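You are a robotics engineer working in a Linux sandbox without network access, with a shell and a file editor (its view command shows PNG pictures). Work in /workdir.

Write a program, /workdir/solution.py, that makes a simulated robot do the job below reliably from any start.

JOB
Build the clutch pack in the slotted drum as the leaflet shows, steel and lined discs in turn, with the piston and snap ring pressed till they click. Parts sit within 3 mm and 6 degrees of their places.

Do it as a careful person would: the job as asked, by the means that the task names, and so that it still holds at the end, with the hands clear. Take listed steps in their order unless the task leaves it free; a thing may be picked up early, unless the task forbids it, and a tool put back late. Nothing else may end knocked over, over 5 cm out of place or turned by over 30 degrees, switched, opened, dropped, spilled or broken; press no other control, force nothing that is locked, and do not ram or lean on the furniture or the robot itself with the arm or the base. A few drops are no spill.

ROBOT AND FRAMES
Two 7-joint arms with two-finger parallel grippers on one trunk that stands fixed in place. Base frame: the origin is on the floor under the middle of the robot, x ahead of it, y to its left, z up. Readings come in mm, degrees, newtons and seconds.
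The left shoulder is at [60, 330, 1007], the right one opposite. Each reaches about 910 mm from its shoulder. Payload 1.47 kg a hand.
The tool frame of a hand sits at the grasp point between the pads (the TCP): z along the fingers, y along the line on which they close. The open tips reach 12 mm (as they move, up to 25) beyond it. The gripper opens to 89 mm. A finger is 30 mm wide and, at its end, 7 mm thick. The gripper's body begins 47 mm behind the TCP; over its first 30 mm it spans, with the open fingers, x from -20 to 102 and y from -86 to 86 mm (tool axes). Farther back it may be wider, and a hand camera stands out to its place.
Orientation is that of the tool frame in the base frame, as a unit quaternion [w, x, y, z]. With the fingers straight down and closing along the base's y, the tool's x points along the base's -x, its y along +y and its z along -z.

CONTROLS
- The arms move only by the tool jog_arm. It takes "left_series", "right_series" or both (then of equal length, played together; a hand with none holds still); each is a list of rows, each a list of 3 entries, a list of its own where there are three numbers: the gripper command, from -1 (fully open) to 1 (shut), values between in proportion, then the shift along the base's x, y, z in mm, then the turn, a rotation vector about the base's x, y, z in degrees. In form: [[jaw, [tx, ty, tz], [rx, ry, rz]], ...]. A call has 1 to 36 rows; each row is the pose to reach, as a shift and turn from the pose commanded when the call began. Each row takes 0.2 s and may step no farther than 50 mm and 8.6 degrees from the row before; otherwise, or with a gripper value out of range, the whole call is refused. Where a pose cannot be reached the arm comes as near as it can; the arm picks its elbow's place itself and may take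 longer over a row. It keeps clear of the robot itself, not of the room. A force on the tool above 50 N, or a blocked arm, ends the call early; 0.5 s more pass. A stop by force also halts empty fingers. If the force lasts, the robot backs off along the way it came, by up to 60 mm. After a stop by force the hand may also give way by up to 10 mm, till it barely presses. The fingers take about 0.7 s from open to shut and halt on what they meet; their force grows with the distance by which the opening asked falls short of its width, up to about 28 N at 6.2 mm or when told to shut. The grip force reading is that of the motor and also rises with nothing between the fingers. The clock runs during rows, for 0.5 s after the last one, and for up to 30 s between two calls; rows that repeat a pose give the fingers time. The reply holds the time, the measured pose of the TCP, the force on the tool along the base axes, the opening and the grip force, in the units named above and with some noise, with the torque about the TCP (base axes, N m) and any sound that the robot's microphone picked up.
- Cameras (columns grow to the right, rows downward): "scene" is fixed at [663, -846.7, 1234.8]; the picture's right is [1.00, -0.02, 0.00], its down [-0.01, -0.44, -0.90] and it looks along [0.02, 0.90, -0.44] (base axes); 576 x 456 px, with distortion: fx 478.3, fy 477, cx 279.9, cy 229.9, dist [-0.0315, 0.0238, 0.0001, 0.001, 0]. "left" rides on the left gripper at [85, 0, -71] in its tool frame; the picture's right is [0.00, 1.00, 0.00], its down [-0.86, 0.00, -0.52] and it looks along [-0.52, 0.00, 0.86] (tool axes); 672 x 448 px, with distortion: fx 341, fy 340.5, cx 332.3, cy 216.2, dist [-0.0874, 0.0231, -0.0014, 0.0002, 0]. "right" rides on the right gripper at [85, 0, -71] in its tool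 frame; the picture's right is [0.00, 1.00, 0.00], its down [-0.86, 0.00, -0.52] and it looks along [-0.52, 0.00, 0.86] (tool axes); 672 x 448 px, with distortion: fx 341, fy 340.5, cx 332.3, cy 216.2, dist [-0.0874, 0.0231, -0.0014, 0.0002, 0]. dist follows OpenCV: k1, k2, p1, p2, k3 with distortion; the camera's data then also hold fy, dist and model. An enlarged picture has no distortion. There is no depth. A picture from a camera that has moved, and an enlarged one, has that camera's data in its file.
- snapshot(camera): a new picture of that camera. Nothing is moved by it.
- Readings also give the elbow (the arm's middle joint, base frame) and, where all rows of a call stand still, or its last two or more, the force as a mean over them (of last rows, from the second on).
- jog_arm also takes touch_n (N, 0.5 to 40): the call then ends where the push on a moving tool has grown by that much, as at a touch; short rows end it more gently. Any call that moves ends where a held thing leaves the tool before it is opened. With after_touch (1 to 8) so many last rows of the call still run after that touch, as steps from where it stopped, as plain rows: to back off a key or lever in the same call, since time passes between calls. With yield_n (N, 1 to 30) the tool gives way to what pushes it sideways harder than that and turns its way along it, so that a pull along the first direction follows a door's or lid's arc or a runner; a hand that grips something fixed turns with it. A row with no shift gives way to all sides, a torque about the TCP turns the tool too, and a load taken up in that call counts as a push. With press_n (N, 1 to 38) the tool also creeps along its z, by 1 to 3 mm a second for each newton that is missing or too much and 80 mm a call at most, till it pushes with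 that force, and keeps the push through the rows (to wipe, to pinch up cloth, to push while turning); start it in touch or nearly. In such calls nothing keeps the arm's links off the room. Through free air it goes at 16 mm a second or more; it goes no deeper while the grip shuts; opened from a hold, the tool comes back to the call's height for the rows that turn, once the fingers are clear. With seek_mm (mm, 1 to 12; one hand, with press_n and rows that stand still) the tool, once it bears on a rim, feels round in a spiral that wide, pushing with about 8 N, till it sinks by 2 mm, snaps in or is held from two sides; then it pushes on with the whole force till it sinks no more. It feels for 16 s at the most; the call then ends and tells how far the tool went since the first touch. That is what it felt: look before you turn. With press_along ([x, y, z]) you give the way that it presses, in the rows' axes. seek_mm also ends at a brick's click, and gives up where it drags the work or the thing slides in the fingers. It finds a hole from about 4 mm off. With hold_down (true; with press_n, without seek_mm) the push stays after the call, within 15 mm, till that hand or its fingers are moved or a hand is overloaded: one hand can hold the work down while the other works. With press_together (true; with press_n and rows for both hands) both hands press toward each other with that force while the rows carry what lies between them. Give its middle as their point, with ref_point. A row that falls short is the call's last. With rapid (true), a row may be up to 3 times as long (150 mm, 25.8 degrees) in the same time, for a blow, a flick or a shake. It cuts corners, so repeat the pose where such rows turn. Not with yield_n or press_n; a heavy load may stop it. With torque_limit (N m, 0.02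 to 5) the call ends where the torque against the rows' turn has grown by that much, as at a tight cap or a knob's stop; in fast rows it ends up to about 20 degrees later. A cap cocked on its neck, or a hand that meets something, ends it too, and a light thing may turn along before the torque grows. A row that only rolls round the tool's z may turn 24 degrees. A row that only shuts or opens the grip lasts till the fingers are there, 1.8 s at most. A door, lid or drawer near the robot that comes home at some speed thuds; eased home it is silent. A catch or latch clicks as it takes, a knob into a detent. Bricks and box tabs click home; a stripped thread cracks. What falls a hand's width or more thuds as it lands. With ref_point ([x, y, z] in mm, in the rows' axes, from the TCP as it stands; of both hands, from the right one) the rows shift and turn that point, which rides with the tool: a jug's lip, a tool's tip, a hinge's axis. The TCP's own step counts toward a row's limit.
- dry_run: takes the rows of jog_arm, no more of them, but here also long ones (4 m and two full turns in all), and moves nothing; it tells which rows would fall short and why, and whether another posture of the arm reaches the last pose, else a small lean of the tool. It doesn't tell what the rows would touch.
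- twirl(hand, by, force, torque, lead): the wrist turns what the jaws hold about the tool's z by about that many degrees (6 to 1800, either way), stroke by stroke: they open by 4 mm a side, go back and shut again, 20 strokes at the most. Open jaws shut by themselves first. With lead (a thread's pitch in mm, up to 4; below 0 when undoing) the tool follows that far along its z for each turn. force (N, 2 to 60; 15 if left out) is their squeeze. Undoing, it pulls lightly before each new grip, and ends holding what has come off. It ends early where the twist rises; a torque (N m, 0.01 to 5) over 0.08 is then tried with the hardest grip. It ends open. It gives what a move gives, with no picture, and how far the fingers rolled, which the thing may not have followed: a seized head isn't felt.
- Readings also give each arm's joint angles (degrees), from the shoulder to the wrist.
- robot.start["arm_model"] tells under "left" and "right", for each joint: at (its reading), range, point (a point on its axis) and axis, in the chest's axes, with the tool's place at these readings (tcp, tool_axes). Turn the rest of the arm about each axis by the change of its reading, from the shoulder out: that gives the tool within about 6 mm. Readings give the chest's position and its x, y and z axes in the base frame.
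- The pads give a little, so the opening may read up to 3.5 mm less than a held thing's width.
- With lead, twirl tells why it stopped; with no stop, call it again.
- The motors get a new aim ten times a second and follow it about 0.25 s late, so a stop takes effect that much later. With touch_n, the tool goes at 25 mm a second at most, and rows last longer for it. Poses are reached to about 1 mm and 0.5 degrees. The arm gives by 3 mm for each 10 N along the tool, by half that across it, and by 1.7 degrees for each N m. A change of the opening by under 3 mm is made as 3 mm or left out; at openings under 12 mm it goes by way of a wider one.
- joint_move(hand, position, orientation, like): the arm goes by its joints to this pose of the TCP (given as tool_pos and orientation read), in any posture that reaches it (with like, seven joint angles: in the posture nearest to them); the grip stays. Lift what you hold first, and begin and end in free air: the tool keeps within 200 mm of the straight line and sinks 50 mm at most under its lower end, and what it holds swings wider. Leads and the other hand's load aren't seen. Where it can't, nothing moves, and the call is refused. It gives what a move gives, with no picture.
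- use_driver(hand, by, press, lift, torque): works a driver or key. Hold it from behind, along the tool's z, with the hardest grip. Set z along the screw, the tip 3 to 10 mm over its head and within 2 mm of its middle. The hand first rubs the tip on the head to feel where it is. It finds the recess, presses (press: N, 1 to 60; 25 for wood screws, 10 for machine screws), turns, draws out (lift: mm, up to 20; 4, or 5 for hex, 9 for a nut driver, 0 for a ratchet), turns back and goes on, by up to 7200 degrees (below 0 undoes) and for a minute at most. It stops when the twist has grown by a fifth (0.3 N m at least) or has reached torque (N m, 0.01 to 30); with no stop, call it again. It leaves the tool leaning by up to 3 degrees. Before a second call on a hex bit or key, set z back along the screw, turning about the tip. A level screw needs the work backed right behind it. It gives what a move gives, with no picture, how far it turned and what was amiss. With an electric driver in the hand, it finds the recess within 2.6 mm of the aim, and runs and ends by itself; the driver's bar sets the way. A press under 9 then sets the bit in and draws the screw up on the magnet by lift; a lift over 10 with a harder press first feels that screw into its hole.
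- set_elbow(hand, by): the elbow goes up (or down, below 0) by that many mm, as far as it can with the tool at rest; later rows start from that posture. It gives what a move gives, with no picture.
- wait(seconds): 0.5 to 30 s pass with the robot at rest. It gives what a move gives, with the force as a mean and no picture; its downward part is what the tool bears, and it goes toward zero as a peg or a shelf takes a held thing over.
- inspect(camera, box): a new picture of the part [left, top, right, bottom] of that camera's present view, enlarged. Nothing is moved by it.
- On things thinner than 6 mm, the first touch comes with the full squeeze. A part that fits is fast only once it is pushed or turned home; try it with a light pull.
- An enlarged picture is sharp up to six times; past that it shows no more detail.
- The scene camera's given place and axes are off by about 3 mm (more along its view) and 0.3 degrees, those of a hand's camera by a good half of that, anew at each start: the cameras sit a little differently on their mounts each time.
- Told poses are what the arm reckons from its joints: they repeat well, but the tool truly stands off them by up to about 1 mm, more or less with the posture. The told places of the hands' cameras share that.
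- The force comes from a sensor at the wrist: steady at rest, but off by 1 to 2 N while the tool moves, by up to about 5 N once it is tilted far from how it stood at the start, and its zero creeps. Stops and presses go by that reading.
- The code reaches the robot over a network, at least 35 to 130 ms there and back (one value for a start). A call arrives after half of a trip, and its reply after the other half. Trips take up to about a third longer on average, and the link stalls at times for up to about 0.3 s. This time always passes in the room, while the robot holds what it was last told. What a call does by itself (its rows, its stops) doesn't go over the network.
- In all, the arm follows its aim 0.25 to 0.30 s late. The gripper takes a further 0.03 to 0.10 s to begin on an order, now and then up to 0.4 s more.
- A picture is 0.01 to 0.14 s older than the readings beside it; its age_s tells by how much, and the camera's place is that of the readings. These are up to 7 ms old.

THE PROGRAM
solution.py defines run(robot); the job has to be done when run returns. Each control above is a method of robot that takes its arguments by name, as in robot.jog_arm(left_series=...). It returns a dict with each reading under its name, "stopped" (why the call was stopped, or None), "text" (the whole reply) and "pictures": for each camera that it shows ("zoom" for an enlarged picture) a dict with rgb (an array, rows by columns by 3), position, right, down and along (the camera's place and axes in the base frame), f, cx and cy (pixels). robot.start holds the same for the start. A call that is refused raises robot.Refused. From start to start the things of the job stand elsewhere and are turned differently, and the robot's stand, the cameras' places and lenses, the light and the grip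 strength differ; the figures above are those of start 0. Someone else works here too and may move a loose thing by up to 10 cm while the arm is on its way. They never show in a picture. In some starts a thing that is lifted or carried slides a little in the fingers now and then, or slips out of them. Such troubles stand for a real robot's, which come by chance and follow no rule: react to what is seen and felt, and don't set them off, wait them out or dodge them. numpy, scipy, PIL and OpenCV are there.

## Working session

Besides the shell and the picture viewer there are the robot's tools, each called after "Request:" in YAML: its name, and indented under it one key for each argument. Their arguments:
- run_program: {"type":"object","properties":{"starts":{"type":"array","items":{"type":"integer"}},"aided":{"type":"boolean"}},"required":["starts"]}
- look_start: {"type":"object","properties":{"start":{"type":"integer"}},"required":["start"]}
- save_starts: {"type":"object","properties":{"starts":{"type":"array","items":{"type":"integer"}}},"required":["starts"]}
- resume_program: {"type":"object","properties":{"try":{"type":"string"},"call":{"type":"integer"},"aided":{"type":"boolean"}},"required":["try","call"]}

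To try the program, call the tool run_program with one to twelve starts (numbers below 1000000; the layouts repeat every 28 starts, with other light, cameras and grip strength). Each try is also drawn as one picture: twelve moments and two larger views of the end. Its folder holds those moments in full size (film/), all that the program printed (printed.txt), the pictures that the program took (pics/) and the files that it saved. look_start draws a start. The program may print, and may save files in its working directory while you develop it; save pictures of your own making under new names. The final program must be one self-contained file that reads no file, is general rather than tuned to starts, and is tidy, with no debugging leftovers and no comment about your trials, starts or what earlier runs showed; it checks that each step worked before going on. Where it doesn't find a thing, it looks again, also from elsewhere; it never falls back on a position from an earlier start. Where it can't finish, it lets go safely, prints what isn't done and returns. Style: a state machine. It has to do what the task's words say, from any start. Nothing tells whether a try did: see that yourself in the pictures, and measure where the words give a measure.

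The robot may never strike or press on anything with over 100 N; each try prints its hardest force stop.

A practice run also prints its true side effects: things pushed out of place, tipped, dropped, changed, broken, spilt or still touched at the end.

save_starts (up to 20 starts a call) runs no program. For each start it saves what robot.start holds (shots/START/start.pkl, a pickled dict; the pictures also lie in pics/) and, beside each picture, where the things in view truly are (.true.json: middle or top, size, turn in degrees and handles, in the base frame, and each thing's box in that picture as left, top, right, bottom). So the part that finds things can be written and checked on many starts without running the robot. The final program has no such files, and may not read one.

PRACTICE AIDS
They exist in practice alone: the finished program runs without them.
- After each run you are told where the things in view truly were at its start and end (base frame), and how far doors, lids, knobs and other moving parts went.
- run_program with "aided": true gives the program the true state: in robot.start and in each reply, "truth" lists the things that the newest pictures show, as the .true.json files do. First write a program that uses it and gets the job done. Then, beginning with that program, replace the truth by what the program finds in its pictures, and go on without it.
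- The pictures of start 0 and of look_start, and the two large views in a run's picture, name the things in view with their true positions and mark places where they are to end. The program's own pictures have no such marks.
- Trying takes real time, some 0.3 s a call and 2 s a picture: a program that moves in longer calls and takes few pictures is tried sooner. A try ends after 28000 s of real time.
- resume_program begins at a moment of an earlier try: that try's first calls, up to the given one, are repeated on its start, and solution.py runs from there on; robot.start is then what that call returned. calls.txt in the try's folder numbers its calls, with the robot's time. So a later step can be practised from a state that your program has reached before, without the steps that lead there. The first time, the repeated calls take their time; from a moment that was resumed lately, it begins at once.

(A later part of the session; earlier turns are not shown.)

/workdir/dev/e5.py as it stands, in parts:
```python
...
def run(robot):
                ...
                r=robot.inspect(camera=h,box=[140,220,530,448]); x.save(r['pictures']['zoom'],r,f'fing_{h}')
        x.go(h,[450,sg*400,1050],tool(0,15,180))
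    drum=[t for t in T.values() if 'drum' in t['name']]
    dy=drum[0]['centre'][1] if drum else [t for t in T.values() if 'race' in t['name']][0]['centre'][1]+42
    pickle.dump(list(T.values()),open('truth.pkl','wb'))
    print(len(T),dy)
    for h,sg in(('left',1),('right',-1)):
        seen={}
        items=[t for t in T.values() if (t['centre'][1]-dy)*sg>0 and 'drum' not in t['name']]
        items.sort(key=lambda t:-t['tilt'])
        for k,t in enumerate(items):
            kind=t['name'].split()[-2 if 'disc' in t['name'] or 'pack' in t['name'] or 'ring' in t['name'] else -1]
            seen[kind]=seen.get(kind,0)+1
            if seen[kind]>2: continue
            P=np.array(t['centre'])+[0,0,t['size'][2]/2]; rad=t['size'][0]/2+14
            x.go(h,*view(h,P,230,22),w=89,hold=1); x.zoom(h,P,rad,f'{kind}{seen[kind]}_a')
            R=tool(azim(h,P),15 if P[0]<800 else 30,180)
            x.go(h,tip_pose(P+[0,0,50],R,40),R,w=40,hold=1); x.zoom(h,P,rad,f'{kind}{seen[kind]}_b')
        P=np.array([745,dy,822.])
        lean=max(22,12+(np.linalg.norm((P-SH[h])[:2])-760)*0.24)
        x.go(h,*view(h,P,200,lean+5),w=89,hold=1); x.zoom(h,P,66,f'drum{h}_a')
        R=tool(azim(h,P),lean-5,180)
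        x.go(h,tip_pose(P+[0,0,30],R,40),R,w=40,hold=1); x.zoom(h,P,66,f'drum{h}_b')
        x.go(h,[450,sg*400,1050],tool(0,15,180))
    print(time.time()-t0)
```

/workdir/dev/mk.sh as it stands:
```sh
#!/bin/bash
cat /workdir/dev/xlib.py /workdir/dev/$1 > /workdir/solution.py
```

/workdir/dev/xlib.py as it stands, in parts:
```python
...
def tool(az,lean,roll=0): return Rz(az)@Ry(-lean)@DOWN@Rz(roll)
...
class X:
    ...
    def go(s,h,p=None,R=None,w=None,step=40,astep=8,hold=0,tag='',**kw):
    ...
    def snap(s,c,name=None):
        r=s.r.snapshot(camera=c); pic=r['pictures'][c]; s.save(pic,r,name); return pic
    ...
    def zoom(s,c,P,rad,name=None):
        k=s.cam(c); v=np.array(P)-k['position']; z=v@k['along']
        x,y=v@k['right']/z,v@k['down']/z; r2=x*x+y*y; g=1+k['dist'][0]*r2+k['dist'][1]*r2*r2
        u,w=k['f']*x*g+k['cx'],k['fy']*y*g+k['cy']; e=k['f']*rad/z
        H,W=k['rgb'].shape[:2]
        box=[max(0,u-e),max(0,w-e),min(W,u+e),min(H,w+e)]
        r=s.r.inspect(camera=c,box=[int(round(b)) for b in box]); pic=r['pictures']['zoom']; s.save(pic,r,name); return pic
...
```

Request:
run_program:
  starts: [1,2,5,8]
  aided: true

```text
start 1: the program crashed; ended at 65 s after 65 calls; force stops 0; side effects: none; picture: runs/009_start1/film.png
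truly, at the start (base frame, mm): return spring pack middle [590.0, 88.0, 766.0], turned -90.0 degrees; needle thrust race middle [590.0, 8.0, 764.0], turned -90.0 degrees; lugged steel disc middle [620.0, 200.0, 763.0], turned -57.0 degrees; lined disc middle [627.0, -90.0, 763.0], turned -91.0 degrees; lugged steel disc middle [765.0, 186.0, 763.0], turned -62.0 degrees; lined disc middle [753.0, -119.0, 763.0], turned -93.0 degrees; lugged steel disc middle [619.0, 330.0, 770.0], turned -55.0 degrees; lined disc middle [619.0, -204.0, 763.0], turned -88.0 degrees; lugged steel disc middle [755.0, 330.0, 763.0], turned -62.0 degrees; lined disc middle [753.0, -240.0, 763.0], turned -96.0 degrees; thick backing disc middle [602.0, 477.0, 762.0], turned -58.0 degrees; splined hub middle [750.0, -393.0, 778.0], turned 28.0 degrees; apply piston middle [576.0, 328.0, 770.0], turned 151.0 degrees; snap ring middle [617.0, -322.0, 760.0], turned -91.0 degrees; slotted drum middle [745.0, 50.0, 791.0], turned -90.0 degrees
truly, at the end (base frame, mm): return spring pack middle [590.0, 88.0, 766.0], turned -90.0 degrees; needle thrust race middle [590.0, 8.0, 764.0], turned -90.0 degrees; lugged steel disc middle [620.0, 200.0, 763.0], turned -57.0 degrees; lined disc middle [627.0, -90.0, 763.0], turned -91.0 degrees; lugged steel disc middle [765.0, 186.0, 763.0], turned -62.0 degrees; lined disc middle [753.0, -119.0, 763.0], turned -93.0 degrees; lugged steel disc middle [619.0, 330.0, 770.0], turned -55.0 degrees; lined disc middle [619.0, -204.0, 763.0], turned -88.0 degrees; lugged steel disc middle [755.0, 330.0, 763.0], turned -62.0 degrees; lined disc middle [753.0, -240.0, 763.0], turned -96.0 degrees; thick backing disc middle [602.0, 477.0, 762.0], turned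 -58.0 degrees; splined hub middle [750.0, -393.0, 778.0], turned 28.0 degrees; apply piston middle [576.0, 328.0, 770.0], turned 151.0 degrees; snap ring middle [617.0, -322.0, 760.0], turned -91.0 degrees; leaflet middle [1002.0, -76.0, 883.0], turned -87.0 degrees; slotted drum middle [745.0, 50.0, 791.0], turned -90.0 degrees
0.01] w 40.0 g 0.0 {}
 left t 36.8 [563.0, 213.0, 896.7] F [-0.2, -0.2, 0.1] M [0.01, -0.02, 0.01] w 88.8 g 0.0 {}
 left t 38.1 [614.5, 200.8, 836.6] F [-0.2, -0.1, 0.2] M [0.0, -0.02, 0.01] w 39.6 g 0.0 {}
 left t 39.9 [683.4, 75.2, 918.7] F [-0.3, -0.1, 0.0] M [0.01, -0.05, 0.02] w 88.8 g 0.1 {}
 left t 41.3 [738.3, 52.7, 874.8] F [-0.2, 0.0, 0.4] M [-0.01, -0.01, 0.01] w 40.0 g 0.1 {}
 left t 44.6 [449.8, 400.2, 1050.1] F [0.1, -0.3, -0.1] M [0.03, 0.01, 0.02] w 40.0 g 0.2 {}
 right t 46.6 [558.6, -322.8, 893.6] F [-0.2, 0.0, 0.1] M [0.0, -0.03, 0.01] w 88.8 g 0.2 {}
 right t 48.0 [610.6, -322.2, 833.2] F [-0.1, 0.2, 0.1] M [-0.03, 0.0, -0.01] w 40.5 g 0.1 {}
 right t 50.5 [540.6, -23.3, 899.4] F [-0.4, -0.2, -0.1] M [0.03, -0.06, 0.0] w 88.8 g 0.0 {}
 right t 51.9 [585.0, 4.5, 838.2] F [-0.1, 0.1, -0.3] M [0.0, -0.02, 0.0] w 39.6 g 0.2 {}
 right t 53.7 [573.5, -113.0, 896.8] F [-0.1, 0.1, -0.2] M [-0.02, -0.02, -0.01] w 88.8 g 0.2 {}
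 right t 55.1 [621.0, -91.9, 836.0] F [-0.3, -0.2, -0.2] M [0.01, -0.03, 0.01] w 40.5 g 0.0 {}
 right t 56.6 [697.2, -136.4, 897.2] F [0.0, 0.0, -0.2] M [0.0, -0.01, 0.0] w 88.8 g 0.1 {}
 right t 58.0 [747.2, -121.0, 836.9] F [0.4, 0.0, 0.3] M [-0.01, 0.07, -0.01] w 40.5 g 0.2 {}
 right t 61.2 [692.2, -386.4, 926.8] F [-0.3, 0.0, -0.1] M [0.01, -0.05, 0.0] w 88.8 g 0.1 {}
 right t 62.5 [743.5, -392.5, 866.3] F [0.1, 0.1, 0.0] M [-0.02, 0.01, 0.0] w 39.6 g 0.0 {}
 right t 65.3 [826.9, -267.9, 985.8] F [0.1, 0.2, -0.1] M [-0.03, 0.0, -0.01] w 88.8 g 0.1 {'right hand out of reach, approached as far as the arm can': 'row 6 (row 6: the arm is stretched; short by 39.0 mm and 2.0 degrees)'}
Traceback (most recent call last):
  File "solution.py", line 121, in run
    x.go(h,*view(h,P,230,22),w=89,hold=1); x.zoom(h,P,rad,f'{kind}{seen[kind]}_a')
                                           ~~~~~~^^^^^^^^^^^^^^^^^^^^^^^^^^^^^^^^^
  File "solution.py", line 57, in zoom
    r=s.r.inspect(camera=c,box=[int(round(b)) for b in box]); pic=r['pictures']['zoom']; s.save(pic,r,name); return pic
Refused: -85525 is not a number from 0 to 672

start 2: the program crashed; ended at 48 s after 40 calls; force stops 0; side effects: none; picture: runs/009_start2/film.png
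truly, at the start (base frame, mm): return spring pack middle [585.0, -20.0, 766.0], turned -93.0 degrees; needle thrust race middle [590.0, -92.0, 764.0], turned -90.0 degrees; lugged steel disc middle [620.0, 100.0, 763.0], turned -57.0 degrees; lined disc middle [617.0, -204.0, 763.0], turned -87.0 degrees; lugged steel disc middle [769.0, 87.0, 763.0], turned -64.0 degrees; lined disc middle [759.0, -211.0, 763.0], turned -96.0 degrees; lugged steel disc middle [620.0, 230.0, 763.0], turned -54.0 degrees; lined disc middle [619.0, -339.0, 763.0], turned -87.0 degrees; lugged steel disc middle [755.0, 230.0, 763.0], turned -62.0 degrees; lined disc middle [756.0, -329.0, 763.0], turned -92.0 degrees; thick backing disc middle [619.0, 374.0, 764.0], turned -73.0 degrees; splined hub middle [646.0, -438.0, 781.0], turned 179.0 degrees; apply piston middle [733.0, 304.0, 772.0], turned -41.0 degrees; snap ring middle [620.0, -460.0, 763.0], turned -90.0 degrees; slotted drum middle [745.0, -50.0, 791.0], turned -90.0 degrees
truly, at the end (base frame, mm): return spring pack middle [585.0, -20.0, 766.0], turned -93.0 degrees; needle thrust race middle [590.0, -92.0, 764.0], turned -90.0 degrees; lugged steel disc middle [620.0, 100.0, 763.0], turned -57.0 degrees; lined disc middle [617.0, -204.0, 763.0], turned -87.0 degrees; lugged steel disc middle [769.0, 87.0, 763.0], turned -64.0 degrees; lined disc middle [759.0, -211.0, 763.0], turned -96.0 degrees; lugged steel disc middle [620.0, 230.0, 763.0], turned -54.0 degrees; lined disc middle [619.0, -339.0, 763.0], turned -87.0 degrees; lugged steel disc middle [755.0, 230.0, 763.0], turned -62.0 degrees; lined disc middle [756.0, -329.0, 763.0], turned -92.0 degrees; thick backing disc middle [619.0, 374.0, 764.0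], turned -73.0 degrees; splined hub middle [646.0, -438.0, 781.0], turned 179.0 degrees; apply piston middle [733.0, 304.0, 772.0], turned -41.0 degrees; snap ring middle [620.0, -460.0, 763.0], turned -90.0 degrees; slotted drum middle [745.0, -50.0, 791.0], turned -90.0 degrees; leaflet middle [989.0, -49.0, 883.0], turned -85.0 degrees
left t 16.0 [450.4, 399.9, 1050.5] F [-0.4, 0.0, -0.2] M [0.0, -0.07, 0.01] w 88.7 g 0.1 {}
 right t 17.0 [623.1, -509.9, 1069.8] F [-0.2, 0.1, 0.2] M [-0.02, -0.02, -0.01] w 88.7 g 0.0 {}
 right t 19.1 [623.0, -290.2, 1069.8] F [-0.1, 0.2, 0.0] M [-0.03, -0.02, -0.01] w 88.7 g 0.0 {}
 right t 21.5 [622.8, -68.9, 1069.7] F [0.0, 0.1, 0.0] M [-0.02, -0.01, -0.01] w 88.7 g 0.1 {}
 right t 24.2 [449.4, -400.7, 1049.2] F [-0.4, -0.1, -0.1] M [0.02, -0.06, 0.0] w 88.7 g 0.0 {}
16 -50.0
 left t 26.6 [674.8, 306.5, 913.7] F [-0.5, -0.1, -0.2] M [0.0, -0.08, 0.01] w 88.7 g 0.0 {}
 left t 28.7 [725.8, 304.7, 852.7] F [-0.3, -0.1, -0.4] M [0.01, -0.06, 0.02] w 40.3 g 0.0 {}
 left t 31.4 [536.0, 12.2, 903.8] F [-0.2, 0.0, -0.5] M [-0.03, -0.06, 0.0] w 88.7 g 0.0 {}
 left t 32.7 [580.0, -16.3, 842.4] F [-0.2, -0.2, -0.5] M [0.02, -0.05, 0.0] w 39.7 g 0.0 {}
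 left t 35.1 [567.2, 122.0, 897.4] F [-0.5, -0.1, -0.3] M [-0.01, -0.09, 0.02] w 88.7 g 0.1 {}
 left t 36.6 [614.3, 101.7, 836.2] F [-0.5, -0.1, -0.2] M [0.01, -0.08, 0.01] w 39.7 g 0.0 {}
 left t 38.2 [713.6, 105.5, 896.7] F [-0.4, -0.1, -0.3] M [0.0, -0.07, 0.01] w 88.7 g 0.1 {}
 left t 40.0 [763.6, 89.5, 836.9] F [-0.2, -0.3, -0.3] M [0.03, -0.04, 0.01] w 40.3 g 0.0 {}
 left t 42.7 [560.1, 370.2, 898.2] F [-0.2, -0.2, -0.5] M [0.03, -0.06, 0.01] w 88.4 g 0.0 {}
 left t 44.8 [613.0, 372.6, 839.2] F [-0.1, -0.1, -0.3] M [0.01, -0.02, 0.01] w 40.0 g 0.0 {}
 left t 47.4 [798.9, 140.8, 1019.1] F [0.1, 0.1, -0.9] M [-0.03, -0.02, -0.01] w 88.7 g 0.1 {'left hand out of reach, approached as far as the arm can': 'row 9 (row 9: the arm is stretched; short by 11.0 mm and 0.0 degrees)'}
Traceback (most recent call last):
  File "solution.py", line 121, in run
    x.go(h,*view(h,P,230,22),w=89,hold=1); x.zoom(h,P,rad,f'{kind}{seen[kind]}_a')
                                           ~~~~~~^^^^^^^^^^^^^^^^^^^^^^^^^^^^^^^^^
  File "solution.py", line 57, in zoom
    r=s.r.inspect(camera=c,box=[int(round(b)) for b in box]); pic=r['pictures']['zoom']; s.save(pic,r,name); return pic
Refused: 2519 is not a number from 0 to 672

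start 5: the program crashed; ended at 70 s after 65 calls; force stops 0; side effects: none; picture: runs/009_start5/film.png
truly, at the start (base frame, mm): return spring pack middle [590.0, 36.0, 766.0], turned -94.0 degrees; needle thrust race middle [590.0, -42.0, 764.0], turned -90.0 degrees; lugged steel disc middle [620.0, 150.0, 763.0], turned -57.0 degrees; lined disc middle [624.0, -160.0, 763.0], turned -92.0 degrees; lugged steel disc middle [773.0, 131.0, 761.0], turned -61.0 degrees; lined disc middle [755.0, -150.0, 763.0], turned -95.0 degrees; lugged steel disc middle [618.0, 279.0, 763.0], turned -53.0 degrees; lined disc middle [619.0, -272.0, 763.0], turned -90.0 degrees; lugged steel disc middle [755.0, 280.0, 763.0], turned -62.0 degrees; lined disc middle [750.0, -313.0, 762.0], turned -99.0 degrees; thick backing disc middle [621.0, 426.0, 764.0], turned -60.0 degrees; splined hub middle [625.0, -471.0, 775.0], turned -111.0 degrees; apply piston middle [630.0, 271.0, 773.0], turned -159.0 degrees; snap ring middle [622.0, -423.0, 773.0], turned -90.0 degrees; slotted drum middle [745.0, 0.0, 791.0], turned -90.0 degrees
truly, at the end (base frame, mm): return spring pack middle [590.0, 36.0, 766.0], turned -94.0 degrees; needle thrust race middle [590.0, -42.0, 764.0], turned -90.0 degrees; lugged steel disc middle [620.0, 150.0, 763.0], turned -57.0 degrees; lined disc middle [624.0, -160.0, 763.0], turned -92.0 degrees; lugged steel disc middle [773.0, 131.0, 761.0], turned -61.0 degrees; lined disc middle [755.0, -150.0, 763.0], turned -95.0 degrees; lugged steel disc middle [618.0, 279.0, 763.0], turned -53.0 degrees; lined disc middle [619.0, -272.0, 763.0], turned -90.0 degrees; lugged steel disc middle [755.0, 280.0, 763.0], turned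 -62.0 degrees; lined disc middle [750.0, -313.0, 762.0], turned -99.0 degrees; thick backing disc middle [621.0, 426.0, 764.0], turned -60.0 degrees; splined hub middle [625.0, -471.0, 775.0], turned -111.0 degrees; apply piston middle [630.0, 271.0, 773.0], turned -159.0 degrees; snap ring middle [622.0, -423.0, 773.0], turned -90.0 degrees; slotted drum middle [745.0, 0.0, 791.0], turned -90.0 degrees; leaflet middle [1006.0, -61.0, 883.0], turned -105.0 degrees
.01, -0.02] w 40.3 g 0.1 {}
 left t 40.5 [572.5, 276.8, 914.7] F [0.2, 0.5, -0.1] M [-0.07, 0.03, -0.04] w 88.8 g 0.1 {}
 left t 42.5 [623.8, 271.7, 855.1] F [0.2, 0.4, 0.1] M [-0.06, 0.04, -0.02] w 39.6 g 0.0 {}
 left t 45.6 [684.8, 28.9, 918.4] F [0.5, 1.1, 0.0] M [-0.15, 0.08, -0.09] w 88.8 g 0.0 {}
 left t 46.8 [738.1, 3.1, 873.7] F [0.4, 0.0, -0.1] M [-0.02, 0.06, -0.01] w 39.6 g 0.1 {}
 left t 51.2 [451.2, 399.9, 1051.2] F [0.1, -0.1, -0.3] M [0.0, 0.01, 0.0] w 39.6 g 0.0 {}
 right t 52.9 [568.1, -457.7, 923.9] F [0.2, 0.1, 0.4] M [-0.02, 0.05, -0.01] w 88.8 g 0.1 {}
 right t 54.2 [619.6, -469.0, 864.0] F [0.2, 0.1, 0.1] M [-0.02, 0.05, -0.01] w 39.6 g 0.1 {}
 right t 55.6 [564.0, -413.0, 906.5] F [-0.2, -0.2, 0.0] M [0.05, 0.0, 0.01] w 88.8 g 0.0 {}
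 right t 56.9 [616.4, -422.4, 846.7] F [0.3, -0.2, 0.2] M [0.04, 0.05, 0.0] w 39.6 g 0.1 {}
 right t 58.7 [691.6, -314.6, 895.7] F [0.0, -0.1, 0.2] M [-0.01, 0.04, 0.01] w 88.3 g 0.0 {}
 right t 60.1 [743.8, -313.1, 836.4] F [0.4, 0.0, 0.3] M [-0.01, 0.07, 0.0] w 39.6 g 0.0 {}
 right t 62.7 [538.7, -69.4, 897.9] F [0.1, -0.2, 0.3] M [0.03, 0.05, 0.0] w 88.8 g 0.1 {}
 right t 64.1 [584.6, -45.4, 839.4] F [0.3, 0.0, 0.3] M [-0.01, 0.06, -0.01] w 39.6 g 0.1 {}
 right t 65.8 [568.2, -176.5, 895.7] F [-0.3, 0.4, -0.3] M [-0.05, -0.02, -0.02] w 88.8 g 0.1 {}
 right t 67.0 [618.1, -162.4, 837.0] F [0.3, -0.2, 0.2] M [0.03, 0.06, 0.01] w 39.6 g 0.0 {}
 right t 69.5 [795.9, -116.3, 1004.6] F [0.1, -0.4, -0.1] M [0.05, 0.04, 0.02] w 88.3 g 0.0 {'right hand out of reach, approached as far as the arm can': 'row 7 (row 7: the arm is stretched; short by 21.0 mm and 0.0 degrees)'}
Traceback (most recent call last):
  File "solution.py", line 121, in run
    x.go(h,*view(h,P,230,22),w=89,hold=1); x.zoom(h,P,rad,f'{kind}{seen[kind]}_a')
                                           ~~~~~~^^^^^^^^^^^^^^^^^^^^^^^^^^^^^^^^^
  File "solution.py", line 57, in zoom
    r=s.r.inspect(camera=c,box=[int(round(b)) for b in box]); pic=r['pictures']['zoom']; s.save(pic,r,name); return pic
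Refused: -3019 is not a number from 0 to 448

start 8: the program ran to its end; ended at 82 s after 72 calls; force stops 0; side effects: none; picture: runs/009_start8/film.png
truly, at the start (base frame, mm): return spring pack middle [598.0, -129.0, 765.0], turned -91.0 degrees; needle thrust race middle [590.0, -192.0, 764.0], turned -90.0 degrees; lugged steel disc middle [607.0, 3.0, 763.0], turned -52.0 degrees; lined disc middle [620.0, -300.0, 763.0], turned -87.0 degrees; lugged steel disc middle [773.0, -19.0, 761.0], turned -68.0 degrees; lined disc middle [729.0, -319.0, 762.0], turned -95.0 degrees; lugged steel disc middle [620.0, 130.0, 763.0], turned -54.0 degrees; lined disc middle [620.0, -430.0, 763.0], turned -84.0 degrees; lugged steel disc middle [754.0, 130.0, 763.0], turned -62.0 degrees; lined disc middle [757.0, -437.0, 763.0], turned -92.0 degrees; thick backing disc middle [636.0, 274.0, 762.0], turned -65.0 degrees; splined hub middle [710.0, -323.0, 777.0], turned 9.0 degrees; apply piston middle [766.0, 153.0, 773.0], turned 91.0 degrees; snap ring middle [620.0, -557.0, 763.0], turned -92.0 degrees
truly, at the end (base frame, mm): return spring pack middle [598.0, -129.0, 765.0], turned -91.0 degrees; needle thrust race middle [590.0, -192.0, 764.0], turned -90.0 degrees; lugged steel disc middle [607.0, 3.0, 763.0], turned -52.0 degrees; lined disc middle [620.0, -300.0, 763.0], turned -87.0 degrees; lugged steel disc middle [773.0, -19.0, 761.0], turned -68.0 degrees; lined disc middle [729.0, -319.0, 762.0], turned -95.0 degrees; lugged steel disc middle [620.0, 130.0, 763.0], turned -54.0 degrees; lined disc middle [620.0, -430.0, 763.0], turned -84.0 degrees; lugged steel disc middle [754.0, 130.0, 763.0], turned -62.0 degrees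; lined disc middle [757.0, -437.0, 763.0], turned -92.0 degrees; thick backing disc middle [636.0, 274.0, 762.0], turned -65.0 degrees; splined hub middle [710.0, -323.0, 777.0], turned 9.0 degrees; apply piston middle [766.0, 153.0, 773.0], turned 91.0 degrees; snap ring middle [620.0, -557.0, 763.0], turned -92.0 degrees
0.0] M [-0.04, 0.04, 0.0] w 39.6 g 0.1 {}
 left t 38.8 [556.6, 33.4, 896.9] F [0.4, -0.1, 0.0] M [0.0, 0.06, 0.02] w 88.8 g 0.0 {}
 left t 40.1 [601.1, 6.0, 836.0] F [0.5, -0.2, 0.3] M [0.02, 0.08, 0.01] w 39.6 g 0.0 {}
 left t 42.4 [710.3, 167.2, 915.1] F [0.6, -0.1, 0.2] M [-0.01, 0.08, 0.01] w 88.8 g 0.0 {}
 left t 44.0 [759.9, 154.4, 854.8] F [0.3, -0.5, 0.1] M [0.06, 0.04, 0.02] w 40.4 g 0.1 {}
 left t 46.5 [679.9, -104.2, 908.9] F [0.4, 0.0, -0.2] M [-0.03, 0.02, 0.0] w 88.8 g 0.0 {}
 left t 47.9 [734.2, -141.5, 878.3] F [1.3, 0.5, 2.1] M [-0.01, 0.28, -0.04] w 39.6 g 0.0 {'left hand out of reach, approached as far as the arm can': 'row 2 (row 2: the arm is stretched; short by 4.0 mm and 0.0 degrees)'}
 left t 52.1 [449.2, 400.0, 1046.3] F [0.4, -0.3, 0.1] M [0.03, 0.04, 0.01] w 39.6 g 0.1 {}
 right t 54.5 [670.5, -319.6, 894.8] F [0.8, -0.4, -0.2] M [0.05, 0.09, 0.03] w 88.8 g 0.0 {}
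 right t 56.0 [723.0, -319.4, 836.4] F [0.7, -0.2, -0.3] M [0.04, 0.07, 0.01] w 39.6 g 0.0 {}
 right t 57.5 [651.2, -323.4, 925.8] F [0.3, -0.7, -0.2] M [0.09, 0.02, 0.04] w 88.8 g 0.1 {}
 right t 58.9 [704.1, -323.1, 866.4] F [0.5, -0.4, -0.2] M [0.06, 0.07, 0.02] w 40.4 g 0.0 {}
 right t 61.0 [533.5, -207.4, 898.6] F [0.6, -0.6, -0.1] M [0.09, 0.07, 0.04] w 88.8 g 0.0 {}
 right t 62.9 [584.9, -193.3, 838.9] F [0.5, -0.4, 0.1] M [0.05, 0.06, 0.03] w 40.4 g 0.1 {}
 right t 64.6 [561.2, -303.5, 896.2] F [0.7, -0.5, 0.1] M [0.07, 0.09, 0.05] w 88.8 g 0.1 {}
 right t 66.0 [614.1, -300.2, 836.7] F [0.6, -0.5, 0.0] M [0.07, 0.07, 0.03] w 40.4 g 0.1 {}
 right t 68.5 [565.3, -534.9, 896.7] F [0.6, -0.4, -0.1] M [0.06, 0.07, 0.02] w 88.8 g 0.0 {}
 right t 69.8 [614.7, -554.8, 836.9] F [0.5, -0.6, 0.0] M [0.08, 0.07, 0.03] w 39.6 g 0.1 {}
 right t 73.1 [813.9, -291.4, 1047.0] F [0.5, -0.6, 0.2] M [0.07, 0.07, 0.04] w 88.8 g 0.1 {'right hand out of reach, approached as far as the arm can': 'row 11 (row 11: the arm is stretched; short by 34.0 mm and 2.0 degrees)'}
 right t 74.6 [814.3, -289.7, 1046.6] F [0.7, -0.6, -0.2] M [0.09, 0.09, 0.04] w 40.0 g 0.1 {'right hand out of reach, approached as far as the arm can': 'row 1 (row 1: the arm is stretched; short by 32.0 mm and 2.0 degrees)'}
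 right t 77.2 [681.3, -167.0, 919.5] F [0.8, -0.9, 0.1] M [0.12, 0.09, 0.07] w 88.4 g 0.0 {}
 right t 78.6 [738.1, -152.0, 874.7] F [0.9, -0.4, 0.1] M [0.05, 0.13, 0.03] w 40.4 g 0.2 {}
 right t 81.7 [449.9, -400.2, 1049.5] F [0.6, -0.7, -0.2] M [0.09, 0.1, 0.03] w 40.4 g 0.1 {}
59.071208238601685
```

```bash
cd /workdir; for P in $(ls -d runs/* | tail -4); do echo $P; tail -1 $P/printed.txt; grep -c reach $P/printed.txt; done; head -5 $P/printed.txt
```

```text
runs/009_start1
Refused: -85525 is not a number from 0 to 672
1
runs/009_start2
Refused: 2519 is not a number from 0 to 672
1
runs/009_start5
Refused: -3019 is not a number from 0 to 448
1
runs/009_start8
59.071208238601685
3
 left t 3.1 [622.8, 510.4, 1069.3] F [0.1, -0.2, -0.1] M [0.01, -0.01, 0.02] w 88.8 g 0.0 {}
[-19.7, 4.1, -0.7, 103.8, 11.7, 49.0, -26.3]
 right t 6.2 [623.0, -510.5, 1070.4] F [0.9, -0.4, 0.1] M [0.06, 0.12, 0.03] w 88.8 g 0.1 {}
[-13.7, 4.2, -6.9, 103.5, 12.0, 49.4, -26.3]
 left t 7.2 [622.4, 510.3, 1070.5] F [0.3, 0.1, 0.0] M [-0.04, 0.03, 0.0] w 88.8 g 0.0 {}
```

```bash
cd /workdir; sed -i "s/and 'drum' not in t\['name'\]\]/and 'drum' not in t['name'] and 'leaf' not in t['name']]/" dev/e5.py
sed -i "1a import builtins\n_log=open('log.txt','w',buffering=1)\ndef print(*a): builtins.print(*a,file=_log)" dev/xlib.py
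python3 - <<'EOF'
s=open('/workdir/dev/e5.py').read()
s=s.replace("    print(time.time()-t0)","""    if abs(dy-50)<5:
        h='left'; R=tool(-8,65,0); R=tool(-8,40,180)
        x.go(h,[640,100,1050],tool(-20,75,180)); x.snap(h,'leaf')
        L=[t for t in T.values() if 'leaf' in t['name']]
        print(L)
        x.zoom(h,[930,-130,810],90,'leafz')
    print(time.time()-t0)""")
open('/workdir/dev/e5.py','w').write(s)
EOF
dev/mk.sh e5.py
```

```text
(no output)
```

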